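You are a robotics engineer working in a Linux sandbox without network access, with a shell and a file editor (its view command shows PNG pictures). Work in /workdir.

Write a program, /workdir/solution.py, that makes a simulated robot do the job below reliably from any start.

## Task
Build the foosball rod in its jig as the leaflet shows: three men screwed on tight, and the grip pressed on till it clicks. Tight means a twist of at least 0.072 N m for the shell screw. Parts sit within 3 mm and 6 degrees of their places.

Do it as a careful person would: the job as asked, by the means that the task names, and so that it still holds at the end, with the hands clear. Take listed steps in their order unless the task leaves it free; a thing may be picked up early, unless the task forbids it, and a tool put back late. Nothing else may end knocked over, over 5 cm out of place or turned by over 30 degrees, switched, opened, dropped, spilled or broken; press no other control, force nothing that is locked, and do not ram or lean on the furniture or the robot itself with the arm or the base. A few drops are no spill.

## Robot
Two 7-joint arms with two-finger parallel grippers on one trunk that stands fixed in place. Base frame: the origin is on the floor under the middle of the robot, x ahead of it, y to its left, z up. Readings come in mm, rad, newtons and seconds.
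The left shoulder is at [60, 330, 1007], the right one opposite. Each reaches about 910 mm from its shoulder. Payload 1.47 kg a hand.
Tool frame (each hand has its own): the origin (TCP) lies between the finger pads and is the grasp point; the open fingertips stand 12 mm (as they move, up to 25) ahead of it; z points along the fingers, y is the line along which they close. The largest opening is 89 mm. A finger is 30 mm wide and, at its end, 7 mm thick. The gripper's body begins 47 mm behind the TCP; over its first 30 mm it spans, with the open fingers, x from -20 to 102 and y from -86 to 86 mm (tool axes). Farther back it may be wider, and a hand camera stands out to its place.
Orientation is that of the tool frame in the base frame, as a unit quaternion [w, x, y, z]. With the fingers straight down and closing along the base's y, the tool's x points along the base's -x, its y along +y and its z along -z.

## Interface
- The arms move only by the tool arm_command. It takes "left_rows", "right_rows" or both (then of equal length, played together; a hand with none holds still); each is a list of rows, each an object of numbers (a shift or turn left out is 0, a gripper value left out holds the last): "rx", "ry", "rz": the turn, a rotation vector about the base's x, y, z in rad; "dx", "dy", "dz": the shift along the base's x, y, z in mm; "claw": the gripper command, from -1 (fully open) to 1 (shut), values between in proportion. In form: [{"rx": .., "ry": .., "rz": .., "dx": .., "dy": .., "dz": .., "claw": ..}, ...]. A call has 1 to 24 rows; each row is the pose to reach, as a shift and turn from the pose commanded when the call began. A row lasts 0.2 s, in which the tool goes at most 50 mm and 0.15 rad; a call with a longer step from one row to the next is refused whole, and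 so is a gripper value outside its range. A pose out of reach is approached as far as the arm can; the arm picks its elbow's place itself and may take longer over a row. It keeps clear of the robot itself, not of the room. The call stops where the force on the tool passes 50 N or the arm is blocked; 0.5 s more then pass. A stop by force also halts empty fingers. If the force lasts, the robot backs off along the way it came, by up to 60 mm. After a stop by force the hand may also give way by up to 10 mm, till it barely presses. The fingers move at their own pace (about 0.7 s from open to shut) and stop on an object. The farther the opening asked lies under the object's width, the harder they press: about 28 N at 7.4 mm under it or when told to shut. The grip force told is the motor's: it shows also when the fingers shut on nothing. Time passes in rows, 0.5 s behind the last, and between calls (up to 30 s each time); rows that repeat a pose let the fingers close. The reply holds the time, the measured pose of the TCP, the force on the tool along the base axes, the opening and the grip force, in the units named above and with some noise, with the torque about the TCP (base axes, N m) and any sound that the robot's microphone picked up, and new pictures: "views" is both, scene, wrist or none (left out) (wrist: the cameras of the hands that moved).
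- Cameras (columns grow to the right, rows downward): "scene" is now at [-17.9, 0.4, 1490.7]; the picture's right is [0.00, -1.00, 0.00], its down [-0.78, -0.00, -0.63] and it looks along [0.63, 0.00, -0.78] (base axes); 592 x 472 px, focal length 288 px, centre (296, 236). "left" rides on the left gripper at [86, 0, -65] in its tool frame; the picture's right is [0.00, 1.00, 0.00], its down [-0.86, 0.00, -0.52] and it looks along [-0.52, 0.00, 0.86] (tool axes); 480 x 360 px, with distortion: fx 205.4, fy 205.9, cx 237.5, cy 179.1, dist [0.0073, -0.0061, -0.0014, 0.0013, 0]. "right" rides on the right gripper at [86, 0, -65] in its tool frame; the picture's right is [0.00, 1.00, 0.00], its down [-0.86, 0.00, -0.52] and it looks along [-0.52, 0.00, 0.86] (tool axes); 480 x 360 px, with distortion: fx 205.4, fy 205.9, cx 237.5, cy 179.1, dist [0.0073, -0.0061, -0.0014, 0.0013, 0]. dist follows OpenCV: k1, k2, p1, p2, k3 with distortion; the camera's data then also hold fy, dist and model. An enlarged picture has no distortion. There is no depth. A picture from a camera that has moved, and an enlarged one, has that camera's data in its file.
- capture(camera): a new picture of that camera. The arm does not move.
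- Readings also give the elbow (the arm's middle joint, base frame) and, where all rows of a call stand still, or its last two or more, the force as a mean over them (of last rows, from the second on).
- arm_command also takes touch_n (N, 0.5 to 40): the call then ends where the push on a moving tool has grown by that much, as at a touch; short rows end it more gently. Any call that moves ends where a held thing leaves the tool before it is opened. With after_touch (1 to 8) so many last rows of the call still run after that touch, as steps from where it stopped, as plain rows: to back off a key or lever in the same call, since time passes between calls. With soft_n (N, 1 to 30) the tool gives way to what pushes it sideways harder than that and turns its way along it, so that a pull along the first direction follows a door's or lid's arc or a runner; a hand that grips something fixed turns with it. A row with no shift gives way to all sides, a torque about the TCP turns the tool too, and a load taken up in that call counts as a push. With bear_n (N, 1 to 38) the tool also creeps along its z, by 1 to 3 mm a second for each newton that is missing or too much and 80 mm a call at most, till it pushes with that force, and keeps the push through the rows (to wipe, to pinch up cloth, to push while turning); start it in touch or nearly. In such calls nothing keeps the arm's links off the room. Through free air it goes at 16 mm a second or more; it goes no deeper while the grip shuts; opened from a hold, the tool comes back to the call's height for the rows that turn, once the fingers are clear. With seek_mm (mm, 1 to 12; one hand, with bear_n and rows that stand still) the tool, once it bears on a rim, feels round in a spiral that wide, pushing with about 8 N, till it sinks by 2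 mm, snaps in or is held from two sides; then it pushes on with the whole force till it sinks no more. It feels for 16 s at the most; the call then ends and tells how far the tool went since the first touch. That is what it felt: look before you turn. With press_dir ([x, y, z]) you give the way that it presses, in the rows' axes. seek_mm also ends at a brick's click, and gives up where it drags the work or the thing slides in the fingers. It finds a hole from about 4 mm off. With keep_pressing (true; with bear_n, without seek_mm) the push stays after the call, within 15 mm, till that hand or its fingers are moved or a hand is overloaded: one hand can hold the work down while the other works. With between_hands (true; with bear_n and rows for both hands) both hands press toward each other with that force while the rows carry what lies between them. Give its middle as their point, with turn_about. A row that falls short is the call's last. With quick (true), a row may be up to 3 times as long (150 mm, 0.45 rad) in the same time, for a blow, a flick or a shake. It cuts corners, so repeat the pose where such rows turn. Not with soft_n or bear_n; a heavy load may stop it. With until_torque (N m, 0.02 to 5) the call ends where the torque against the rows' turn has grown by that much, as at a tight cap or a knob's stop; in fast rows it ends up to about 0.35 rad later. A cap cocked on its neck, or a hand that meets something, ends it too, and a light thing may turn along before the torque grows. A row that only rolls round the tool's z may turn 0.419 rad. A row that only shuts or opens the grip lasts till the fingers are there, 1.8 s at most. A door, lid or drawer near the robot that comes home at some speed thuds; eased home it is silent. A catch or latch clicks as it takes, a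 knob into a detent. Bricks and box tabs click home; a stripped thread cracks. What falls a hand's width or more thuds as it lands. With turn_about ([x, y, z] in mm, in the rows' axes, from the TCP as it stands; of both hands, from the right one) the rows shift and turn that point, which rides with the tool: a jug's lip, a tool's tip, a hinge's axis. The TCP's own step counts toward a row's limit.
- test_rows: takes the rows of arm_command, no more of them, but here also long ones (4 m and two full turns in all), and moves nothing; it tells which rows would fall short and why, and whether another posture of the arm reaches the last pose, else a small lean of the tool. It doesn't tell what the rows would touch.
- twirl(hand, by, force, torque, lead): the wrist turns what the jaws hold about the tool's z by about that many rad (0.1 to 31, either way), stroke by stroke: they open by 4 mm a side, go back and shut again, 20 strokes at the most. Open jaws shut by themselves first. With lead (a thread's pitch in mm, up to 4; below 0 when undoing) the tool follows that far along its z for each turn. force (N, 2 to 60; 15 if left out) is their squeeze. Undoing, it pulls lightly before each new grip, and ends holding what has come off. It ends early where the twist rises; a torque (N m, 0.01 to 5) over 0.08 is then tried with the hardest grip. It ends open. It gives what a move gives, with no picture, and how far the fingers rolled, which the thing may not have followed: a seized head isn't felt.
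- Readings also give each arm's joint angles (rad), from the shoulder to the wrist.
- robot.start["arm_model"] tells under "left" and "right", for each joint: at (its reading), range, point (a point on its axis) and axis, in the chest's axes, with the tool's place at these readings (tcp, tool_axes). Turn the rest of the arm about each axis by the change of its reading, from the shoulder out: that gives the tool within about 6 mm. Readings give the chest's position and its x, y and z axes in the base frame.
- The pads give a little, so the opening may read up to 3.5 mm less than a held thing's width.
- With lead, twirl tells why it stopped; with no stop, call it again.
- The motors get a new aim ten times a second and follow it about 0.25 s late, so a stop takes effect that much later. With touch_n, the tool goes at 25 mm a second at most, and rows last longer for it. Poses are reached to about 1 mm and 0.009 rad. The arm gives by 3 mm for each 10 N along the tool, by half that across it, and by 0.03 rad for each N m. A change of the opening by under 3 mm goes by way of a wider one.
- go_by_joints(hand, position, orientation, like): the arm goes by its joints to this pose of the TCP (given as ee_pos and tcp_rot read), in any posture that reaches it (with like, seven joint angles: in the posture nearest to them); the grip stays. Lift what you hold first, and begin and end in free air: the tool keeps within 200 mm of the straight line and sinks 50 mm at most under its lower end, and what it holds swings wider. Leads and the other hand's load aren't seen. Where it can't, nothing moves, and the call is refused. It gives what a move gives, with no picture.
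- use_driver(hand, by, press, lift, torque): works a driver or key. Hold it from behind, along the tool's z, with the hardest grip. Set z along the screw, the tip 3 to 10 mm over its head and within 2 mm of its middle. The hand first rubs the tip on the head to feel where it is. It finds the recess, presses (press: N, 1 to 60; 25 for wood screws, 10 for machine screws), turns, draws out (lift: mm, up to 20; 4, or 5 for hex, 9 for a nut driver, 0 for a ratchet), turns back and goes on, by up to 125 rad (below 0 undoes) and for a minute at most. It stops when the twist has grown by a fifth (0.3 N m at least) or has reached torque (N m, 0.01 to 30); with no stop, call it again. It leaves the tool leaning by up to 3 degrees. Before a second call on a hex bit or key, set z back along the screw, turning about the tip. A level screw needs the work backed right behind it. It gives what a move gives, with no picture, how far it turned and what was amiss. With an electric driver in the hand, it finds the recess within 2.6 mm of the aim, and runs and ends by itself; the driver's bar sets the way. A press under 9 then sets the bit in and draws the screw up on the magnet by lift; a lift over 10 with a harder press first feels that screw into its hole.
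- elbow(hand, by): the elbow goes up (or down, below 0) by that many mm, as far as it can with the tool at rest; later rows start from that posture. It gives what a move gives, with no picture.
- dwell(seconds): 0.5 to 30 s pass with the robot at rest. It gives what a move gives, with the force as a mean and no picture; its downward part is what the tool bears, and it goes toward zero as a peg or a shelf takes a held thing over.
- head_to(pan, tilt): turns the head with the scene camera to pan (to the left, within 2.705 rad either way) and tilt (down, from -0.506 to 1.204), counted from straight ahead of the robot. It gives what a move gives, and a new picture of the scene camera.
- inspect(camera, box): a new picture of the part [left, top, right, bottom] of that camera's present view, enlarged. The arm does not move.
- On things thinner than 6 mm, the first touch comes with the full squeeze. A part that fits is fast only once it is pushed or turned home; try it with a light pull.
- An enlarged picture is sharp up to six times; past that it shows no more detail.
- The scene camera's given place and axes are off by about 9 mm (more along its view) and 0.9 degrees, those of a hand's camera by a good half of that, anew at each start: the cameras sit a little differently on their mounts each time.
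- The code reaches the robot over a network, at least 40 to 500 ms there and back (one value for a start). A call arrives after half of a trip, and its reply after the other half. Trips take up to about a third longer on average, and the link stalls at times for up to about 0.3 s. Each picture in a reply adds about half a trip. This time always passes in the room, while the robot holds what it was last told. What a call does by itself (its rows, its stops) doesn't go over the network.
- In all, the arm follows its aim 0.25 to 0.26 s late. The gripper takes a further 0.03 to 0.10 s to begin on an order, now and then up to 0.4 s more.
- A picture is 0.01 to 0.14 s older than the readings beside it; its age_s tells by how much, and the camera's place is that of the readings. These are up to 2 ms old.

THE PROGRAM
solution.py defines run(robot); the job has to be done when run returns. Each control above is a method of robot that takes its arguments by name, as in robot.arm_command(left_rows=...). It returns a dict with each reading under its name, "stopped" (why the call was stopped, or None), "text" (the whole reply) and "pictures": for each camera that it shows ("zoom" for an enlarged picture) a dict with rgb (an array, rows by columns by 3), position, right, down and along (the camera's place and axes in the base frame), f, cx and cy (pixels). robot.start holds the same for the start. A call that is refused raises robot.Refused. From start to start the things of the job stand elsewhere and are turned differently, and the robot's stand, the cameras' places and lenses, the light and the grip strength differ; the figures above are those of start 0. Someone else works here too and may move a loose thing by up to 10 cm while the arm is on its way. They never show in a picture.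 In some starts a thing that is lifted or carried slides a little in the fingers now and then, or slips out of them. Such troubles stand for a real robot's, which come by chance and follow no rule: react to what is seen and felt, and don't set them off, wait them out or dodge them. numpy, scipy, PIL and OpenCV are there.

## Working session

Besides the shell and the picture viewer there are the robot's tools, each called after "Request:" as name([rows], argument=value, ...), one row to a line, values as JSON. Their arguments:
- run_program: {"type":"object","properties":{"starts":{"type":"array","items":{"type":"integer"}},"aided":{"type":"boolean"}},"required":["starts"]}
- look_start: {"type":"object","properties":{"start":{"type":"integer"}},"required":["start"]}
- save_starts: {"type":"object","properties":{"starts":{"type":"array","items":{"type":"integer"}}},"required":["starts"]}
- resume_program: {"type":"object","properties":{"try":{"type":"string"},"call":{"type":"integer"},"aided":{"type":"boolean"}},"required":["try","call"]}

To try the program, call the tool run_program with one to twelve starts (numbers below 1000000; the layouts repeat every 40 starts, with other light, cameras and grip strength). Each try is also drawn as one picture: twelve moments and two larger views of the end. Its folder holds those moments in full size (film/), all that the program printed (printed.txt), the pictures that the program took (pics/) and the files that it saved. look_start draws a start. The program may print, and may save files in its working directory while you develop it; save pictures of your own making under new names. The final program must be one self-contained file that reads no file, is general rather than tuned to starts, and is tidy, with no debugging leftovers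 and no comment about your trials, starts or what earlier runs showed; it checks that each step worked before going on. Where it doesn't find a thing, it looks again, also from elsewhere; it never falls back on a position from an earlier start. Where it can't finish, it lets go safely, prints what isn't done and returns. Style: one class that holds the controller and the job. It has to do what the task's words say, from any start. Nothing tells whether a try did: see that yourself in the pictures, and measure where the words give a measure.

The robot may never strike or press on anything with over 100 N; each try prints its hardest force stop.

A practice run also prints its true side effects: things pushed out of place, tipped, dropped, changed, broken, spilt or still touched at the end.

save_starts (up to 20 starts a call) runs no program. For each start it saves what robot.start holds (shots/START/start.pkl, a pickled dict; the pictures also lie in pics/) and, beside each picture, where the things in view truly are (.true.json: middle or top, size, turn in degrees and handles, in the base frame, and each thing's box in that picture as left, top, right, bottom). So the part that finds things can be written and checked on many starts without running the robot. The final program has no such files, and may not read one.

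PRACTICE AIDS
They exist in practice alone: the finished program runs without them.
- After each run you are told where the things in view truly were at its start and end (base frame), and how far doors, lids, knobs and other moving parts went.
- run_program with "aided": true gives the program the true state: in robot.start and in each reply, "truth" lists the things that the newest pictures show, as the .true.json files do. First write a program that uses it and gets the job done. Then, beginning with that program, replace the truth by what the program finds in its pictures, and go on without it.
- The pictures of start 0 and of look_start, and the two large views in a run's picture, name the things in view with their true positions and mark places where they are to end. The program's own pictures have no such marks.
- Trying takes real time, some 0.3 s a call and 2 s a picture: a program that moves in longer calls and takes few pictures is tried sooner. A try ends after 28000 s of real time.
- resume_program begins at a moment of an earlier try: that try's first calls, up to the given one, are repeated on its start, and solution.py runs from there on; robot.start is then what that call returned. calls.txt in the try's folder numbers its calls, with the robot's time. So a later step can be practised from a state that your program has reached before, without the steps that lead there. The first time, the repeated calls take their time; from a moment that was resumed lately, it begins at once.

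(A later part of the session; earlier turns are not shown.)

```bash
cd /workdir && wc -l dev/p*.py dev/devwrap.py dev/slips.py && cat dev/mk.sh dev/mkfinal.sh && cat dev/p1_geo.py
```

```text
   363 dev/p1_geo.py
   523 dev/p2_models.py
   426 dev/p3_core.py
   771 dev/p4_job.py
    12 dev/pk.py
    95 dev/devwrap.py
    54 dev/slips.py
  2244 total
#!/bin/bash
cd /workdir/dev; cat p1_geo.py <(echo; echo) p2_models.py p3_core.py $( [ -f p4_job.py ] && echo p4_job.py ) devwrap.py $1 > ../solution.py; python3 -c "import ast;ast.parse(open('/workdir/solution.py').read())"
#!/bin/bash
cd /workdir/dev; cat p1_geo.py <(echo; echo) p2_models.py p3_core.py p4_job.py <(printf '\n\ndef run(robot):\n    RodBuilder(robot).run()\n') > ../solution.py; python3 -c "import ast;ast.parse(open('/workdir/solution.py').read())"
"""Builds the foosball rod: back shells, rod, front shells, screws, grip.

Lengths are in mm, angles in rad. A pose is a 4 x 4 matrix in the base frame.
"""
from functools import partial
from itertools import islice, product
from types import SimpleNamespace as Record

import cv2
import numpy as np
from scipy.optimize import least_squares
from scipy.spatial import ConvexHull, cKDTree
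from scipy.spatial.transform import Rotation

# ------------------------------------------------------------------ geometry

UP = np.array([0.0, 0.0, 1.0])


def turn(vector):
    return Rotation.from_rotvec(vector).as_matrix()


def turn_vector(matrix):
    return Rotation.from_matrix(matrix).as_rotvec()


def pose(position=(0, 0, 0), rotation=np.eye(3)):
    matrix = np.eye(4)
    matrix[:3, :3], matrix[:3, 3] = rotation, position
    return matrix


def flat(position, yaw):
    return pose(position, turn(UP * yaw))


def shifted(matrix, shift):
    return pose(matrix[:3, 3] + shift, matrix[:3, :3])


def inverse(matrix):
    return pose(-matrix[:3, :3].T @ matrix[:3, 3], matrix[:3, :3].T)


def apply(matrix, points):
    return np.asarray(points, float) @ matrix[:3, :3].T + matrix[:3, 3]


def yaw_of(matrix):
    return np.arctan2(matrix[1, 0], matrix[0, 0])


def unit(vector):
    return np.asarray(vector, float) / max(np.linalg.norm(vector), 1e-9)


def wrap(angle):
    return (angle + np.pi) % (2 * np.pi) - np.pi


def swing(a, b):
    """The smallest turn, as a vector, that takes direction a to direction b."""
    axis = np.cross(a, b)
    return unit(axis) * np.arctan2(np.linalg.norm(axis), np.dot(a, b))


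def tool_axes(heading, lean=(0, 0, 0)):
    """Fingers down, the camera's side toward heading, then leaned by a turn."""
    return turn(lean) @ turn(UP * heading) @ np.diag([1.0, -1.0, -1.0])


def heading_and_lean(rotation):
    lean = swing(-UP, rotation[:3, 2])
    return yaw_of(turn(-lean) @ rotation[:3, :3]), lean


def gap(a, b):
    """How far two poses lie apart; a turn counts as at an arm of 100 mm."""
    return np.linalg.norm(np.r_[a[:3, 3] - b[:3, 3], 100 * turn_vector(a[:3, :3] @ b[:3, :3].T)])


def corners(x, y, z):
    return np.array([(a, b, c) for a in x for b in y for c in z], float)


def ring(radius, count=16, phase=0.0):
    angles = phase + np.arange(count) * 2 * np.pi / count
    return radius * np.c_[np.cos(angles), np.sin(angles)]


def lathe(profile, count=16, phase=0.0):
    """Points of a body round the x axis, from pairs of (x, radius)."""
    return np.vstack([np.c_[np.full(count, x), ring(r, count, phase)] for x, r in profile])


# ------------------------------------------------------------------- cameras

def make_view(picture, mount_error=np.zeros(6)):
    """A picture with its camera, the camera's mounting error taken out."""
    axes = np.array([picture["right"], picture["down"], picture["along"]]).T
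    axes = Rotation.from_matrix(axes).as_matrix()
    return Record(
        picture=picture, rgb=picture["rgb"], hidden=[],
        position=np.array(picture["position"], float) + axes @ mount_error[:3],
        axes=axes @ turn(mount_error[3:]),
        f=np.array([picture["f"], picture.get("fy", picture["f"])]),
        centre=np.array([picture["cx"], picture["cy"]]) - 0.5,
        dist=np.array(picture.get("dist", np.zeros(5)), float))


def distortion(view, xy):
    k1, k2, p1, p2, _ = view.dist
    x, y = xy[..., 0], xy[..., 1]
    r2 = np.minimum(x * x + y * y, 3.0)
    radial = k1 * r2 + k2 * r2 * r2
    return np.stack([x * radial + 2 * p1 * x * y + p2 * (r2 + 2 * x * x),
                     y * radial + p1 * (r2 + 2 * y * y) + 2 * p2 * x * y], -1)


def project(view, points):
    local = (np.asarray(points, float) - view.position) @ view.axes
    xy = local[..., :2] / np.maximum(local[..., 2:], 1.0)
    if view.dist.any():
        xy = xy + distortion(view, xy)
    return xy * view.f + view.centre


def ray(view, pixel):
    seen = xy = (np.asarray(pixel, float) - view.centre) / view.f
    for _ in range(3):
        xy = seen - distortion(view, xy)
    return np.concatenate([xy, np.ones_like(xy[..., :1])], -1) @ view.axes.T


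def at_height(view, pixel, z):
    direction = ray(view, pixel)
    return view.position + direction * ((z - view.position[2]) / direction[..., 2:])


def in_picture(view, pixels, margin=2):
    size = np.array(view.rgb.shape[1::-1])
    return np.all((pixels >= margin) & (pixels <= size - 1 - margin), -1)


def pixels_per_mm(view, point):
    return view.f[0] / max((np.asarray(point) - view.position) @ view.axes[:, 2], 1.0)


def sample(image, pixels):
    pixels = np.clip(pixels, -1e4, 1e4).astype(np.float32)
    return cv2.remap(image, pixels[..., 0], pixels[..., 1], cv2.INTER_LINEAR,
                     borderMode=cv2.BORDER_REPLICATE)


def plan_grid(frame, half, step):
    """Points on a frame's xy plane: x grows with the columns, y with the rows."""
    x, y = (np.arange(-round(h / step), round(h / step) + 1) * step for h in half)
    x, y = np.meshgrid(x, y)
    return apply(frame, np.stack([x, y, np.zeros_like(x)], -1))


def plan_picture(views, grid):
    """The views' colours on a grid of points, and where any view sees them."""
    colours = np.zeros(grid.shape, np.float32)
    seen = np.zeros(grid.shape[:2], bool)
    for view in views:
        pixels = project(view, grid)
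        shown = in_picture(view, pixels, 0) & ~seen
        if view.hidden:
            shown &= sample(silhouette(view, view.hidden), pixels) == 0
        colours[shown] = sample(view.rgb, pixels)[shown]
        seen |= shown
    return colours, seen


def silhouette(view, bodies):
    """The pixels that convex bodies cover."""
    mask = np.zeros(view.rgb.shape[:2], np.uint8)
    for body in bodies:
        hull = cv2.convexHull(np.round(np.clip(project(view, body), -2e4, 2e4) * 8).astype(np.int32))
        cv2.fillConvexPoly(mask, hull, 255, shift=3)
    return mask


def disc(radius):
    return cv2.getStructuringElement(cv2.MORPH_ELLIPSE, (round(radius) * 2 + 1,) * 2)


def middle_scale(view, z):
    """Pixels per mm in the middle of a picture of a level surface."""
    return pixels_per_mm(view, at_height(view, np.array(view.rgb.shape[1::-1]) / 2, z))


def redness(rgb):
    """High on the red plastic, also under glare; near zero on wood, steel and table."""
    rgb = rgb.astype(np.float32)
    return rgb[..., 0] - 2 * rgb[..., 1] + rgb[..., 2]


def colours_of(rgb):
    return 60 * np.log(rgb.astype(np.float32) + 30)


def whiteness(rgb):
    """High on steel and paper, low on all that is coloured or dark; on a logarithmic scale."""
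    return 60 * np.log(rgb.min(-1).astype(np.float32) + 15)


def red_map(rgb, scale):
    """1 on the red parts, their stripes and holes included; 0 elsewhere."""
    red, green, blue = np.moveaxis(rgb.astype(np.float32), 2, 0)
    image = np.clip(redness(rgb) / (0.12 * red + 8) - 0.6, 0, 1) * (green - blue < 0.22 * red)
    return cv2.morphologyEx(cv2.morphologyEx(image, cv2.MORPH_OPEN, disc(0.8 * scale)), cv2.MORPH_CLOSE, disc(4.5 * scale))


def steel_map(rgb, scale):
    """1 on narrow things that are greyer than the wood, plastic or table round them; 0 elsewhere."""
    rgb = cv2.GaussianBlur(rgb.astype(np.float32), (0, 0), 0.5 * scale) + 8
    tint = np.log(rgb[..., 2] / rgb[..., 0])
    warm, cool = (cv2.morphologyEx(tint, way, disc(6.5 * scale)) for way in (cv2.MORPH_OPEN, cv2.MORPH_CLOSE))
    greyer = np.maximum((tint - warm) / np.maximum(-warm, 0.5) * (warm < -0.35),
                        (cool - tint) / np.maximum(cool, 0.5) * (cool > 0.1))
    return np.clip(4 * greyer - 0.6, 0, 1) * (tint < 0.35) * (tint > -0.9)


def handle_map(rgb, scale):
    """1 on the screwdriver's handle: its orange ends and the dark grey near them; 0 elsewhere."""
    rgb = cv2.GaussianBlur(rgb.astype(np.float32), (0, 0), 0.7 * scale)
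    red, green, blue = np.moveaxis(rgb, 2, 0)
    orange = (red > 1.55 * green) & (green - blue > 0.21 * red) & (red > np.median(rgb.max(2)))
    orange = cv2.morphologyEx(orange.astype(np.uint8), cv2.MORPH_OPEN, disc(3 * scale))
    grey = (red < 2 * blue + 8) & (blue < 1.2 * red + 2) & (red < 1.3 * np.median(rgb.max(2)))
    handle = orange | grey & (cv2.distanceTransform(1 - orange, cv2.DIST_L2, 3) < 50 * scale)
    handle = cv2.morphologyEx(handle.astype(np.float32), cv2.MORPH_OPEN, disc(2 * scale))
    return cv2.morphologyEx(handle, cv2.MORPH_CLOSE, disc(4 * scale))


def peak_offset(before, at, after):
    return 0.5 * (before - after) / np.minimum(before - 2 * at + after, -1e-6)


# --------------------------------------------------------------- outline fit

def edge_points(solid, pixels, spacing):
    """Points along a closed chain of corners, with their outward normals."""
    points, normals = [], []
    middle = pixels.mean(0)
    for i in range(len(solid)):
        j = (i + 1) % len(solid)
        along = pixels[j] - pixels[i]
        length = np.linalg.norm(along)
        if length < 0.3 * spacing:
            continue
        normal = np.array([along[1], -along[0]]) / length
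        normal *= np.sign(normal @ (pixels[i] - middle))
        count = int(min(max(1, round(length / spacing)), 80))
        share = (np.arange(count)[:, None] + 0.5) / count
        points.append(solid[i] + share * (solid[j] - solid[i]))
        normals.append(np.tile(normal, (count, 1)))
    if not points:
        return np.zeros((0, 3)), np.zeros((0, 2))
    return np.vstack(points), np.vstack(normals)


def depth_inside(hull, pixels):
    """How far each pixel lies inside a convex polygon (below 0 outside)."""
    along = np.roll(hull, -1, 0) - hull
    normals = np.c_[along[:, 1], -along[:, 0]]
    normals /= np.maximum(np.linalg.norm(normals, axis=1, keepdims=True), 1e-9)
    normals *= np.sign(((hull - hull.mean(0)) * normals).sum(1, keepdims=True))
    return ((hull * normals).sum(1) - pixels @ normals.T).min(1)


def outline(view, model, place):
    """The model's visible border points (its own frame) and their normals in the picture."""
    scale = pixels_per_mm(view, place[:3, 3])
    spacing = max(model.spacing * scale, 2.0)
    hulls = []
    for part in model.parts + model.covers:
        pixels = project(view, apply(place, part))
        order = cv2.convexHull(pixels.astype(np.float32), returnPoints=False)[:, 0]
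        hulls.append((part[order], pixels[order]))
    points, normals = [], []
    for i, (solid, hull) in enumerate(hulls[:len(model.parts)]):
        found, normal = edge_points(solid, hull, spacing)
        pixels = project(view, apply(place, found))
        keep = model.real(found)
        for j, (_, other) in enumerate(hulls):
            if j != i and len(other) > 2:
                keep &= depth_inside(other, pixels + normal * 0.8 * scale) < -0.3 * scale
        points.append(found[keep])
        normals.append(normal[keep])
    for mark in model.marks:
        if (view.position - apply(place, mark[0])) @ place[:3, 2] > 0:
            found, normal = edge_points(mark, project(view, apply(place, mark)), spacing / 2)
            points.append(found)
            normals.append(-normal)
    points, normals = np.vstack(points), np.vstack(normals)
    pixels = project(view, apply(place, points))
    keep = in_picture(view, pixels, 3)
    if view.hidden and len(points):
        keep &= sample(silhouette(view, view.hidden), pixels[None])[0] == 0
    return points[keep], normals[keep]


def find_edges(image, pixels, normals, reach, least):
    """Along each normal: the offset of the steepest fall of the image, and whether it is clear."""
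    steps = np.arange(-int(reach) - 2, int(reach) + 3, dtype=float)
    profiles = sample(image, pixels[:, None] + steps[None, :, None] * normals[:, None])
    fall = (profiles[:, :-2] - profiles[:, 2:]).reshape(len(pixels), len(steps) - 2, -1)
    fall = fall[..., 0] if fall.shape[2] == 1 else np.linalg.norm(fall, axis=2)
    steps = steps[1:-1]
    best = 1 + np.argmax((fall * (1 - 0.4 * np.abs(steps) / steps[-1]))[:, 1:-1], 1)
    before, at, after = (fall[np.arange(len(best)), best + k] for k in (-1, 0, 1))
    clear = (at > least) & (at >= 0.9 * np.maximum(before, after))
    return steps[best] + np.clip(peak_offset(before, at, after), -1, 1), clear


def fit_outline(views, model, guess, freedom, reaches=(4, 2, 1, 0.7)):
    """Fits a model's pose to its borders in the views.

    freedom is the guess's uncertainty along and about the model's own axes.
    Gives the pose and the share of the border that was found where it belongs.
    """
    images = [cv2.GaussianBlur(model.channel(view.rgb), (0, 0), 1.0) for view in views]
    freedom, change = np.asarray(freedom, float), np.zeros(6)

    def placed(values):
        return guess @ pose(values[:3] * freedom[:3], turn(values[3:] * freedom[3:]))

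    share = 0.0
    for reach in reaches:
        place, matches, total = placed(change), [], 0
        for view, image in zip(views, images):
            points, normals = outline(view, model, place)
            if not len(points):
                continue
            scale = pixels_per_mm(view, place[:3, 3])
            pixels = project(view, apply(place, points))
            offsets, clear = find_edges(image, pixels, normals, max(reach * scale, 2), model.contrast)
            targets = pixels + offsets[:, None] * normals
            matches.append((view, points[clear], normals[clear], targets[clear], scale))
            total += len(points)
        if sum(len(match[1]) for match in matches) < 10:
            return place, 0.0

        def misses(values):
            return np.concatenate([
                ((project(view, apply(placed(values), points)) - targets) * normals).sum(1) / scale
                for view, points, normals, targets, scale in matches])

        for _ in range(4):
            miss = misses(change)
            slope = np.array([(misses(change + 1e-3 * e) - miss) / 1e-3 for e in np.eye(6)]).T
            weight = 1 / (1 + (miss / (0.25 * reach)) ** 2) / 0.4 ** 2
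            change -= np.linalg.solve(slope.T @ (slope * weight[:, None]) + np.eye(6),
                                      slope.T @ (miss * weight) + change)
        grain = max(1 / match[4] for match in matches)
        share = np.sum(np.abs(misses(change)) < model.slack + 0.5 * grain) / total
    return placed(change), share
```

```bash
cd /workdir && cat dev/p2_models.py
```

```text
# ------------------------------------------------------- the jig and its parts
# The jig's frame: the origin is on the plate under the rod's axis, at the
# middle nest; x points from the men's feet to their heads, y to the rod's stop.

USUAL_HEIGHT = 760.0  # of the plate above the floor; only a first guess for the search
PLATE_THICK = 18.0
NESTS = (-190.0, 0.0, 190.0)
LABELS = np.array([(-87.0, y, 0.0) for y in NESTS])
LABEL_SIZE = (11.0, 26.0)
STOP_FACE = 451.4
SHELL_THICK = 12.4
HOLE = np.array([-19.0, 0.0, SHELL_THICK])
NEST_CORNER = np.array([23.0, 16.0, -SHELL_THICK])  # the corner of a back shell that enters its nest first
NEST_TILT = np.array([-0.11, 0.065, 0.0])
PECKS = [np.vstack([(0, 0), ring(*circle)]) for circle in ((0, 1), (1.3, 5), (1.3, 5, np.pi), (2.6, 10))]  # round the aim
ROD_LENGTH, ROD_RADIUS = 900.0, 8.0
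ROD_ON_REST = np.array([121.0, 0.0, 2.0])
GRIP_LENGTH, GRIP_WIDTH, GRIP_DEPTH = 110.0, 31.0, 60.0
SCREW_LENGTH, HEAD_HEIGHT, HEAD_RADIUS, SHANK_RADIUS = 26.0, 4.0, 4.5, 2.5
TWIST = 0.13  # N m; well over the 0.072 that counts as tight
WIND_UP = 1.2  # N m for each rad that the hand gives while the screw stands still
TABLE = ((-213.0, 330.0), (-625.0, 625.0))
FIXTURES = [  # x range, y range, top
    ((-94, 61), (-250, 250), 0.0),  # the plate
    ((-25, 25), (250, 470), 0.0),  # its arm
    ((-25, 25), (451, 470), 30.0),  # the stop
    ((111, 131), (-282, 282), -14.5),  # the rod's rest
    ((102, 140), (258, 282), 6.0),
    ((102, 140), (-282, -258), 6.0),
    ((-164, -134), (78, 202), -5.0),  # the screw holder
] + [((-36, 28), (y + a, y + b), 3.5) for y in NESTS for a, b in ((-23.5, -16.5), (16.5, 23.5))]
NAMES = {"back": "back shell", "front": "front shell", "rod": "rod", "screw": "screw", "grip": "grip",
         "driver": "screwdriver"}
KIT = {"back": 3, "front": 3, "grip": 1, "driver": 1, "screw": 3}
SHELLS = ("back", "front")
ATTEMPTS, SWEEPS = 5, 6


def half_man(side):
    """The convex pieces of a shell: torso, head, legs and the black foot.

    The origin is on the rod's axis, x points to the head, z from back to front.
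    """
    rim = []
    for inset, z in ((0.0, 0.0), (0.0, SHELL_THICK - 0.5), (0.5, SHELL_THICK)):
        for x, y, radius, quarter in ((18.0, 11.05, 5.0, 0), (-27.0, 13.05, 3.0, 1)):
            for angle in (quarter + np.linspace(0, 1, 4)) * np.pi / 2:
                a, b = x + (radius - inset) * np.cos(angle), y + (radius - inset) * np.sin(angle)
                rim += [(a, b, z), (a, -b, z)]
    head = np.vstack([np.c_[ring(11.1 * np.cos(a), 24) + (32.4, 0), np.full(24, 10.5 * np.sin(a))]
                      for a in np.linspace(0, 1.4, 7)])
    legs = np.vstack([corners([-30], (-10.1, 10.1), (0, 5.3)), corners([-62], (-7.6, 7.6), (0, 5.3))])
    foot = corners((-77, -62), (-11, 11), (0, 6.5))
    return [part * (1, 1, side) for part in (np.array(rim), head, legs, foot)]


def make_model(parts, covers=(), marks=(), real=None, channel=redness, contrast=7.0, spacing=1.5, slack=0.4):
    """parts give the outline, covers only hide it, marks are light patches on the upper face."""
    return Record(parts=list(parts), covers=list(covers), marks=list(marks), channel=channel,
                  contrast=contrast, spacing=spacing, slack=slack,
                  real=real or (lambda points: np.ones(len(points), bool)))


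def off_groove(points):
    return (np.abs(points[:, 0]) > 9.5) | (np.abs(points[:, 2]) > 9.5)


def filled(points, step=3.0):
    """A cloud that covers the surface of a convex body."""
    hull = ConvexHull(points)
    cloud = []
    for a, b, c in points[hull.simplices]:
        count = int(max(np.linalg.norm(b - a), np.linalg.norm(c - a), np.linalg.norm(c - b)) / step) + 1
        i, j = np.nonzero(np.add.outer(np.arange(count + 1), np.arange(count + 1)) <= count)
        cloud.append(a + np.outer(i / count, b - a) + np.outer(j / count, c - a))
    cloud = np.vstack(cloud)
    return cloud[np.unique(np.round(cloud / step * 1.5), axis=0, return_index=True)[1]]


FRONT, BACK = half_man(1), half_man(-1)
STRIPE = np.array([(x, y, SHELL_THICK + 0.1) for x, y in ((0.9, -14.6), (8.1, -14.6), (8.1, 14.6), (0.9, 14.6))])
PEG = np.vstack([np.c_[ring(2.5, 8) + (16, 0), np.full(8, z)] for z in (0, 6)])
OCTAGON = GRIP_WIDTH / 2 / np.cos(np.pi / 8)
GRIP = lathe([(-55, OCTAGON - 2), (-53, OCTAGON), (53, OCTAGON), (55, OCTAGON - 2)], 8, np.pi / 8)
SCREW_HEAD = lathe([(22, HEAD_RADIUS), (24.7, HEAD_RADIUS), (26, 3.4)])
SCREW_SHANK = lathe([(0, 2.0), (0.6, SHANK_RADIUS), (22, SHANK_RADIUS)])
ROD = lathe([(-450, ROD_RADIUS), (450, ROD_RADIUS)], 12)
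BUMPER = lathe([(415, 11.5), (440, 11.5)], 24)
DRIVER_TIP, HANDLE_WIDTH = np.array([103.0, 0.0, 0.0]), 33.0
BLADE_END = [(88, 3), (99, 2.5), (103, 0.6)]
DRIVER = [lathe([(-102, 6), (-100, 12), (-96, 15.5), (-90, 16.6), (-60, 16.6), (-42, 15.8), (-20, 12.6)], 24),
          lathe([(-20, 12.6), (-9, 13.8), (-4, 12.6), (-1, 9.5), (0, 5)], 24),
          lathe([(0, 3), *BLADE_END], 12)]
BODIES = {"back": BACK + [PEG], "front": FRONT, "grip": [GRIP], "screw": [SCREW_HEAD, SCREW_SHANK],
          "rod": [ROD, BUMPER], "driver": DRIVER}
CLOUDS = {kind: np.vstack([filled(part, 6.0 if kind == "rod" else 3.0) for part in parts])
          for kind, parts in BODIES.items()}
FIXTURE_BODIES = [corners(x, y, (-PLATE_THICK, top)) for x, y, top in FIXTURES]
FIXTURE_CLOUD = np.vstack([filled(body, 5.0) for body in FIXTURE_BODIES])
LEAFLET = np.array([(x, y, z) for x, z in ((0, 0), (145, 0), (145, 268)) for y in (-213, 213)], float)
LEAFLET_CLOUD = filled(LEAFLET, 9.0)
MODELS = {
    "back": make_model(BACK[:3], [BACK[3], PEG], real=off_groove),
    "front": make_model(FRONT[:3], [FRONT[3]], [STRIPE], real=off_groove),
    "grip": make_model([GRIP]),
    "far screw": make_model([SCREW_HEAD, SCREW_SHANK], channel=whiteness, contrast=8.0, spacing=0.8),
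    "screw": make_model([SCREW_HEAD, SCREW_SHANK], channel=colours_of, contrast=8.0, spacing=0.8),
    "shank": make_model([SCREW_SHANK], [SCREW_HEAD], channel=colours_of, contrast=8.0, spacing=0.8),
    "driver": make_model(DRIVER, channel=colours_of, contrast=6.0, slack=1.0),
    "blade": make_model([lathe([(55, 3), *BLADE_END], 16)], [lathe([(0, 3), (55, 3)], 16)],
                        channel=colours_of, contrast=2.5, spacing=0.8),
    "bumper": make_model([BUMPER, lathe([(440, ROD_RADIUS), (449, ROD_RADIUS), (450, 7)], 24)],
                         [lathe([(300, ROD_RADIUS), (415, ROD_RADIUS)], 24)], channel=colours_of, contrast=6.0),
}
IN_HAND = {  # the model that shows how a thing sits in the fingers, how freely and how far it may have moved
    "screw": ("shank", (0.5, 0.6, 0.8, 0.001, 0.03, 0.03), 4),
    "driver": ("driver", (0.7, 0.8, 2.0, 0.001, 0.03, 0.015), 4),
    **{kind: (kind, (3, 0.3, 2, 0.005, 0.1, 0.005), 8) for kind in ("back", "front", "grip")},
}
SEARCH = {  # the map that shows a thing, the thing's points on it, the search's step, and its pitches and rolls
    "screw": (steel_map, np.vstack([lathe([(x, 1.0) for x in range(1, 22, 3)], 2), lathe([(24, 3.0)], 6)]), 1.5,
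              (-np.pi / 2, -1.05, -0.75, -0.4, -0.09, 0.5, np.pi / 2), [0]),
    "grip": (red_map, filled(GRIP * 0.92, 13), 3.0, (0, 0.35, 0.7), (0, np.pi / 8)),
    "driver": (handle_map, filled(np.vstack(DRIVER[:2]) * (1, 0.85, 0.85), 13), 3.0, (-0.25, 0.05, 0.35), [0]),
    **{kind: (red_map, np.vstack([filled(part, 10) for part in BODIES[kind][:3]]), 3.0,
              (-0.35, 0, 0.35), np.arange(4) * np.pi / 2) for kind in SHELLS},
}
STANDING = turn((0, -np.pi / 2, 0))
DRIVER_IN_HAND = pose((-55.9, 0, 28.2), turn((0, np.pi + 0.27, 0)))


def make_thing(kind, place, share=1.0, stray=False):
    """share tells how much of its outline shows; a stray one has turned up where it was not before."""
    return Record(kind=kind, pose=place, share=share, stray=stray, sure=True, done=False)


def laid(kind, rotation):
    """The pose in which a thing, so turned, touches the plane z = 0."""
    return pose(-UP * (CLOUDS[kind] @ rotation[2]).min(), rotation)


RESTING = {kind: laid(kind, turn((0, pitch, 0)))
           for kind, pitch in (("back", 0), ("front", 0), ("grip", 0), ("driver", 0.07), ("screw", -0.09))}


def middle_of(thing):
    return apply(thing.pose, CLOUDS[thing.kind].mean(0))


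def is_standing(thing):
    return thing.kind == "screw" and thing.pose[2, 0] > 0.95


def upper_roll(thing):
    """The turn about a thing's length that takes its z to the side that faces up."""
    roll = np.arctan2(-thing.pose[2, 1], thing.pose[2, 2])
    return np.round(roll / (np.pi / 2)) * np.pi / 2 if thing.kind in SHELLS else roll


def is_overturned(thing):
    return thing.kind in SHELLS and upper_roll(thing) != 0


def resting(thing):
    """How a thing would rest on the plane z = 0, with the side up that is up now."""
    if is_overturned(thing):
        return laid(thing.kind, turn((-upper_roll(thing), 0, 0)))
    return laid("screw", STANDING) if is_standing(thing) else RESTING[thing.kind]


def toppling(shell):
    """A pose on the plane z = 0, within reach of an overturned shell's, from which it falls right side up."""
    if np.cos(upper_roll(shell)) < -0.5:
        return pose((-49, 0, 0)) @ laid(shell.kind, turn((0, -1.2, 0)))
    return laid(shell.kind, turn((-0.85 * np.sign(upper_roll(shell)), 0, 0)))


def tidied(thing, floor):
    """The pose of a round thing with its z near the top, and flat or upright on the floor if it nearly is."""
    if thing.kind in SHELLS:
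        return thing.pose
    place = thing.pose @ pose(rotation=turn((np.round(upper_roll(thing) / (np.pi / 4)) * np.pi / 4, 0, 0)))
    if thing.kind != "screw":
        return place
    head, rest = apply(place, (20, 0, 0)), resting(thing)
    level = flat((0, 0, floor), yaw_of(place)) @ rest
    level = shifted(level, (head - apply(level, (20, 0, 0))) * (1, 1, 0))
    near = np.linalg.norm(apply(level, [(0, 0, 0), (24, 0, 0)]) - apply(place, [(0, 0, 0), (24, 0, 0)]), axis=1) < (5, 2.5)
    return level if near.all() else place


# ------------------------------------------------------------------- the robot

HANDS = ("left", "right")
SIDE = {"left": 1.0, "right": -1.0}
CAMERAS = HANDS + ("scene",)
SHOULDER = {hand: np.array([60.0, 330.0 * SIDE[hand], 1007.0]) for hand in HANDS}
PARKING = {hand: np.array([300.0, 560.0 * SIDE[hand], 1060.0]) for hand in HANDS}
FULL_OPENING = 89.0
SWING_SAG = 50.0
FINGER_MARGIN = np.array([[-1.0], [1.0]])
WRIST_BACK, WRIST_ASIDE, ARM_REACH = 247.0, 76.0, 637.0


def make_row(start, goal, opening=None):
    values = np.r_[goal[:3, 3] - start[:3, 3], turn_vector(goal[:3, :3] @ start[:3, :3].T)]
    row = dict(zip(("dx", "dy", "dz", "rx", "ry", "rz"), values.tolist()))
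    if opening is not None:
        row["claw"] = float(1 - 2 * opening / FULL_OPENING)
    return row


def finger_reach(opening):
    """How far the fingertips stand ahead of the TCP."""
    return np.interp(opening, [0, 16, 32, 45, 60, 75, 89], [24.6, 25.3, 24.8, 23.7, 21.3, 17.5, 12.4])


def finger_boxes(opening):
    """Low and high corners of the boxes that hold the fingers, in the tool's frame."""
    tip, inner = finger_reach(opening), opening / 2
    boxes = []
    for width, thick, start, end in ((15, 7, 0, 38), (9, 13, 8, 38), (12, 24, 34, 75)):
        for side in (-1, 1):
            y = sorted((side * inner, side * (inner + thick)))
            boxes.append(((-width, y[0], tip - end), (width, y[1], tip - start)))
    return np.array(boxes, float)


def hand_boxes(opening):
    body = [((-22, -60, -80), (22, 60, -40)), ((-45, -45, -260), (45, 45, -75)),
            ((20, -45, -110), (110, 45, -47))]
    return np.concatenate([finger_boxes(opening), body])


def box_corners(box):
    return corners(*np.transpose(box))


def hand_corners(opening):
    """The corners of the hand's boxes, those of the two fingertips first."""
    return np.vstack([box_corners(box) for box in hand_boxes(opening)])


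def box_clearance(boxes, points):
    """The least distance from the points to the boxes; below 0 where one is inside."""
    if not len(points):
        return 99.0
    beyond = np.maximum(boxes[:, None, 0] - points, points - boxes[:, None, 1])
    return float((np.linalg.norm(np.maximum(beyond, 0), axis=2) + np.minimum(beyond.max(2), 0)).min())


# ---------------------------------------------------------------- recognition

def find_label(view, frame, window, step):
    """The pixel at the middle of the FOOT label that lies near the frame's origin, or None."""
    half = np.array(LABEL_SIZE) / 2
    size, rim = np.round(2 * half[::-1] / step).astype(int), int(round(1.5 / step))
    pattern = np.zeros(size + 2 * rim, np.float32)
    pattern[rim:-rim, rim:-rim] = 1
    matches = []
    for height in np.arange(-(window // 8), window // 8 + 1) * 6:
        grid = plan_grid(shifted(frame, UP * height), half + window + 3, step)
        colours, seen = plan_picture([view], grid)
        white = cv2.morphologyEx(colours.min(2), cv2.MORPH_CLOSE, np.ones((rim * 3 // 4 * 2 + 1,) * 2, np.uint8))
        _, score, _, (column, row) = cv2.minMaxLoc(cv2.matchTemplate(white, pattern, cv2.TM_CCOEFF_NORMED))
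        if seen[row:row + pattern.shape[0], column:column + pattern.shape[1]].all():
            matches.append((score, grid[0, 0], white, column + rim, row + rim))
    if not matches or max(match[0] for match in matches) < 0.65:
        return None
    _, origin, white, column, row = max(matches, key=lambda match: match[0])

    def edge(profile, guess):
        """Where the profile falls fastest near the guess."""
        fall = -np.gradient(cv2.GaussianBlur(profile[None], (0, 0), 1.0)[0])
        low = max(guess - rim + 1, 1)
        k = low + int(np.argmax(fall[low:min(guess + rim - 1, len(fall) - 1)]))
        return step * (k + np.clip(peak_offset(*fall[k - 1:k + 2]), -1, 1))

    # The label's near edge is not used: the plate's bright rim runs beside it.
    x = edge(white[row + rim // 2:row + size[0] - rim // 2].mean(0), column + size[1]) - half[0]
    along = white[:, column + rim:column + size[1] - rim].mean(1)
    first, last = edge(-along, row), edge(along, row + size[0])
    if abs(last - first - LABEL_SIZE[1]) > 1.0 + 1.5 / pixels_per_mm(view, frame[:3, 3]):
        return None
    return project(view, origin + frame[:3, :3] @ (x, (first + last) / 2, 0))


def turned_patterns(pattern, count, span=2 * np.pi):
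    """A square pattern turned about its middle, with each turn's angle."""
    middle = (pattern.shape[0] - 1) / 2
    for angle in (np.arange(count) - count // 2) * span / count:
        matrix = cv2.getRotationMatrix2D((middle, middle), -np.degrees(angle), 1.0)
        yield angle, cv2.warpAffine(pattern, matrix, pattern.shape)


def best_matches(image, pattern, count, span=2 * np.pi):
    """For each pixel the best score of the turned pattern there, and that turn."""
    best, angles = np.full(image.shape, -np.inf, np.float32), np.zeros(image.shape)
    for angle, turned in turned_patterns(pattern, count, span):
        score = cv2.filter2D(image, -1, turned, borderType=cv2.BORDER_CONSTANT)
        angles[score > best] = angle
        best = np.maximum(best, score)
    return best, angles


def footprint(parts, radius, step, margin, holes=()):
    """A pattern that sums to 1 on the parts' plan and counts a margin round it against it."""
    size = int(radius / step)
    mask = np.zeros((2 * size + 1, 2 * size + 1), np.uint8)
    for value, bodies in ((1, parts), (0, holes)):
        for body in bodies:
            hull = cv2.convexHull(np.round((body[:, :2] / step + size) * 16).astype(np.int32))
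            cv2.fillConvexPoly(mask, hull, value, shift=4)
    around = cv2.dilate(mask, np.ones((3, 3), np.uint8), iterations=round(margin / step)) - mask
    return (mask / mask.sum() - 0.5 * around / around.sum()).astype(np.float32)


def find_jig(view, height):
    """A first pose of the jig, from its wooden outline in the scene picture."""
    step = 4.0
    grid = plan_grid(flat((650, 0, height), 0), (500, 900), step)
    colours, _ = plan_picture([view], grid)
    red, green, blue = np.moveaxis(colours, 2, 0)
    wood = ((green > 1.25 * blue) & (red > green) & (red < 1.7 * green) & (green > 50)).astype(np.float32)
    pattern = footprint([corners(x, y, [0]) for x, y, _ in FIXTURES[:2]], 500, step, 16)
    score, angles = best_matches(wood, pattern, 41, 1.2)
    best = np.unravel_index(np.argmax(score), score.shape)
    return flat(grid[best], angles[best]) if score[best] > 0.45 else None


def has_stripe(views, place):
    points = apply(place, corners((3, 4.5, 6), np.linspace(-10, 10, 6), [SHELL_THICK]))
    beside = apply(place, corners((-9, -6), np.linspace(-10, 10, 6), [SHELL_THICK]))
    stripe, seen = plan_picture(views, points[None])
    face, face_seen = plan_picture(views, beside[None])
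    if not (seen.any() and face_seen.any()):
        return False
    return bool(np.median(stripe[seen][:, 1]) > 1.2 * np.median(face[face_seen][:, 1]) + 15
                and np.median(redness(stripe)[seen]) < 0.5 * np.median(redness(face)[face_seen]))


def find_red_parts(views, frame, half, support):
    """The shells and grips that lie round a frame's origin; support gives the height under a point."""
    step = 2.0
    grid = plan_grid(shifted(frame, UP * 8), half, step)
    colours, _ = plan_picture(views, grid)
    red = np.clip((redness(colours) - 15) / 25, 0, 1) * (colours[..., 1] - colours[..., 2] < 0.22 * colours[..., 0])
    red = red.astype(np.float32)
    guesses = []
    for shape, parts in (("shell", BACK[:3]), ("grip", [GRIP])):
        score, angles = best_matches(red, footprint(parts, 76, step, 8), 36)
        peaks = (score > 0.5) & (score == cv2.dilate(score, np.ones((9, 9), np.uint8)))
        guesses += [(score[i], shape, grid[i], angles[i] + yaw_of(frame)) for i in zip(*np.nonzero(peaks))]
    found = []
    for _, shape, point, yaw in sorted(guesses, key=lambda guess: -guess[0])[:40]:
        body = apply(flat(point, yaw), (-5, 0, 0))
        if any(thing.share > 0.8 and thing.tree.query(body)[0] < 14 for thing in found):
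            continue
        showing = [view for view in views if in_picture(view, project(view, point), -20)]
        for kind in ("grip",) if shape == "grip" else ("back", "front"):
            middle = support(point) + (SHELL_THICK if shape == "shell" else GRIP_WIDTH) / 2
            start = at_height(showing[0], project(showing[0], point), middle) if showing else point
            place, share = fit_outline(showing, MODELS[kind], flat((*start[:2], support(point)), yaw) @ RESTING[kind],
                                       (10, 10, 0.1, 0.001, 0.001, 0.2), (7, 4, 2, 1))
            if share > 0.5 and (kind == "grip" or has_stripe(showing, flat(
                    (*place[:2, 3], support(point)), yaw_of(place))) == (kind == "front")):
                found.append(Record(kind=kind, pose=place, share=share, tree=cKDTree(apply(place, CLOUDS[kind]))))
    things = []
    for thing in sorted(found, key=lambda thing: -thing.share):
        core = apply(thing.pose, [(x, 0, 0) for x in (-40, -20, 0, 20)])
        if all(np.sum(other.tree.query(core)[0] < 16) < 2 for other in things):
            things.append(thing)
    return [make_thing(thing.kind, thing.pose) for thing in things]


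def bore_contrast(view, end):
    """How much darker a grip's end is within than at its rim: near 0 on the closed end, 0.2 or more on the bore."""
    red = cv2.GaussianBlur(np.log(view.rgb[..., 0] + 10.0), (0, 0), 1.5)
    rim, core = (sample(red, project(view, apply(end, lathe([(0, radius) for radius in radii], 24)))[None])
                 for radii in ((10.8, 12), (2, 4, 6)))
    return np.median(rim) - np.percentile(core, 20)


def bodies_of(kind, place):
    return [apply(place, body) for body in BODIES[kind]]


def find_screws(views, frame, half, support, known):
    """The screws that stand round a frame's origin, the likeliest first; known are the bodies of other things."""
    found = []
    for view in views:
        scale = middle_scale(view, frame[2, 3])
        white = cv2.GaussianBlur(whiteness(view.rgb), (0, 0), 0.5 * scale)
        wide, narrow = disc(7 * scale), disc(2 * scale)
        relief = cv2.morphologyEx(cv2.morphologyEx(white, cv2.MORPH_CLOSE, narrow), cv2.MORPH_TOPHAT, wide)
        bright = (relief > np.maximum(22, 0.5 * cv2.dilate(relief, narrow))).astype(np.uint8)
        bright[silhouette(view, view.hidden + known) > 0] = 0
        _, labels, stats, middles = cv2.connectedComponentsWithStats(bright)
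        areas = stats[:, cv2.CC_STAT_AREA] / scale ** 2
        for label in np.nonzero((areas > 30) & (areas < 320))[0]:
            point, blob = at_height(view, middles[label], frame[2, 3] + 10), labels == label
            if np.any(np.abs(apply(inverse(frame), point)[:2]) > half):
                continue
            mask = blob.astype(np.uint8)
            around = cv2.dilate(mask, wide) > cv2.dilate(mask, narrow)
            red, _, blue = view.rgb[blob].mean(0)
            if red < 1.6 * blue and np.percentile(white[around], 80) < np.median(white[blob]) - 25:
                guess = pose(at_height(view, middles[label], support(point) + 16) - UP * 16, STANDING)
                place, _ = fit_outline([view], MODELS["far screw"], guess, (0.01, 1.5, 1.5, 0.001, 0.001, 0.001), (1.5, 1))
                cover = silhouette(view, bodies_of("screw", place)) > 0
                found.append((np.sum(cover & blob) / np.sum(cover | blob), place))
    return [make_thing("screw", place) for overlap, place in sorted(found, key=lambda fit: -fit[0]) if overlap > 0.4]


def off_table(views, grid, size):
    """Where a patch of at least this many cells lacks the table's tint."""
    colours, seen = plan_picture(views, grid)
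    tint = np.log((colours[..., 2] + 8) / (colours[..., 0] + 8))
    odd = seen & (tint < 0.4 * np.percentile(tint[seen], 70))
    return cv2.morphologyEx(odd.astype(np.uint8), cv2.MORPH_OPEN, np.ones((size, size), np.uint8)) > 0


def find_leaflet(views, table):
    """The pose of the leaflet's stand behind the rod's rest, from its lower edge, or None."""
    grid = plan_grid(table @ pose((246, 0, 0)), (84, 450), 3.0)
    paper = off_table(views, grid, 7)
    rows = max(np.split(np.arange(len(paper)), np.nonzero(paper.sum(1) < 8)[0]), key=len)[1:]
    if len(rows) < 100:
        return None
    edge = apply(inverse(table), grid[rows, paper[rows].argmax(1)])
    inner = edge[len(edge) // 5:-len(edge) // 5]
    slope, offset = np.polyfit(inner[:, 1], inner[:, 0], 1)
    along = edge[edge[:, 0] < offset + slope * edge[:, 1] + 12, 1]
    half = LEAFLET[:, 1].max() / np.hypot(1, slope)
    y = along.max() - half if slope > 0 else along.min() + half
    return table @ flat((offset + slope * y, y, 0), -np.arctan(slope))


def find_drivers(views, frame, half, support):
    """The screwdriver, told by its handle's orange ends and dark middle; a list of one or none."""
    step, turns = 3.0, 72
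    grid = plan_grid(shifted(frame, UP * 20), half, step)
    colours, seen = plan_picture(views, grid)
    red, green, blue = np.moveaxis(colours, 2, 0)
    orange = (red > 1.55 * green) & (red > 2 * blue) & (green - blue > 0.12 * red)
    dark = off_table(views, grid, 1) & (colours.max(2) < np.median(colours.max(2)[seen])) & (red < 1.7 * blue)
    ends, middle = ([corners(x, (-y, y), [0]) for x, y in spans]
                    for spans in ([((-49, -35), 13), ((27, 49), 12)], [((-31, 22), 14)]))
    scores = np.array([[cv2.filter2D(mask.astype(np.float32), -1, turned)
                        for _, turned in turned_patterns(footprint(parts, 63, step, 9), turns)]
                       for mask, parts in ((orange, ends), (dark, middle))])
    score = np.sqrt(np.maximum(scores, 0).prod(0))
    index, row, column = np.unravel_index(np.argmax(score), score.shape)
    point, yaw = grid[row, column], 2 * np.pi * index / turns + yaw_of(frame)
    fits = [fit_outline(views, MODELS["driver"], flat((*point[:2], support(point)), way) @ pose((51, 0, 0)) @ RESTING["driver"],
                        (8, 8, 0.1, 0.001, 0.001, 0.1), (8, 4, 2, 1)) for way in (yaw, yaw + np.pi)]
    place, share = max(fits, key=lambda fit: fit[1])
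    return [make_thing("driver", place)] if score.max() > 0.25 and share > 0.5 else []


def find_patches(views, kind, frame, half, known):
    """Points round a frame's origin where stuff of a kind shows that no known body explains; the largest first."""
    stuff, _, step, _, _ = SEARCH[kind]
    peaks = []
    for view in views:
        scale = middle_scale(view, frame[2, 3])
        image = cv2.morphologyEx(stuff(view.rgb, scale), cv2.MORPH_OPEN, disc(scale))
        image[cv2.dilate(silhouette(view, view.hidden + known), disc(2 * scale)) > 0] = 0
        density = cv2.GaussianBlur(image, (0, 0), 4 * step * scale, borderType=cv2.BORDER_CONSTANT)
        for row, column in np.argwhere((density > 0.15) & (density == cv2.dilate(density, disc(4)))):
            peaks.append((density[row, column], at_height(view, (column, row), frame[2, 3] + PLATE_THICK)))
    return [point for _, point in sorted(peaks, key=lambda peak: -peak[0])
            if np.all(np.abs(apply(inverse(frame), point)[:2]) < half)]


def search_pose(views, kind, centre, support, known):
    """The thing of a kind, lying anyhow near a point, that fits several views best; and how well, up to 2."""
    stuff, points, step, pitches, rolls = SEARCH[kind]
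    middle, span = points.mean(0), 16
    rim = int(np.linalg.norm(points - middle, axis=1).max() / step) + 1
    axis = np.arange(-rim - span, rim + span + 1) * step
    grid = centre + np.stack(np.meshgrid(axis, axis, axis, indexing="ij"), -1)
    images = []
    for view in views:
        scale = pixels_per_mm(view, centre)
        image = cv2.GaussianBlur(stuff(view.rgb, scale), (0, 0), 0.4 * step * scale)
        image[silhouette(view, view.hidden + known) > 0] = 0.3
        image[[0, -1]] = image[:, [0, -1]] = 0.3
        images.append(image)

    def shown(places):
        seen = np.mean([sample(image, project(view, places)) for view, image in zip(views, images)], 0)
        return seen * (places[..., 2] > support(places) - 2)

    volume = shown(grid.reshape(len(axis), -1, 3)).reshape(grid.shape[:3])
    windows = np.lib.stride_tricks.sliding_window_view(volume, (2 * span + 1,) * 3)
    fits = []
    for roll in rolls:
        guesses = []
        for yaw, pitch in product(np.arange(36) * np.pi / 18, pitches):
            rotation = turn(UP * yaw) @ turn((0, pitch, 0)) @ turn((roll, 0, 0))
            score = sum(windows[tuple(cell)] for cell in np.round((points - middle) @ rotation.T / step).astype(int) + rim)
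            best = np.unravel_index(np.argmax(score), score.shape)
            guesses.append((score[best], pose(grid[tuple(np.add(best, rim))] - rotation @ middle, rotation)))
        for _ in range(4 if len(rolls) > 1 else 8):
            guess = max(guesses, key=lambda guess: guess[0])[1]
            guesses = [other for other in guesses if other[1][:3, 0] @ guess[:3, 0] < 0.96]
            thing = make_thing(kind, *fit_outline(views, MODELS[kind], guess, [2 * step] * 3 + [0.4, 0.25, 0.2],
                                                  np.array([3, 2, 1, 0.5, 0.25]) * step + 0.3), stray=True)
            fits.append((thing, thing.share + shown(apply(thing.pose, points[None])).mean() - 0.1 * is_overturned(thing)))
    thing, score = max(fits, key=lambda fit: fit[1])
    thing.pose = tidied(thing, support(middle_of(thing)))
    return thing, score


def find_clutter(views, table, known):
    """Points of whatever else lies on the table."""
    height = 32.0
    grid = plan_grid(table @ pose((*np.mean(TABLE, 1), height / 2)), np.ptp(TABLE, axis=1) / 2 - 12, 3.0)
    margin = corners((-5, 5), (-5, 5), [0])
    grown = [(body[:, None] + margin).reshape(-1, 3) for body in known]
    points = grid[off_table([Record(**{**vars(view), "hidden": grown}) for view in views], grid, 4)]
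    return np.vstack([points + UP * z for z in (-height / 4, height / 8, height / 2)])
```

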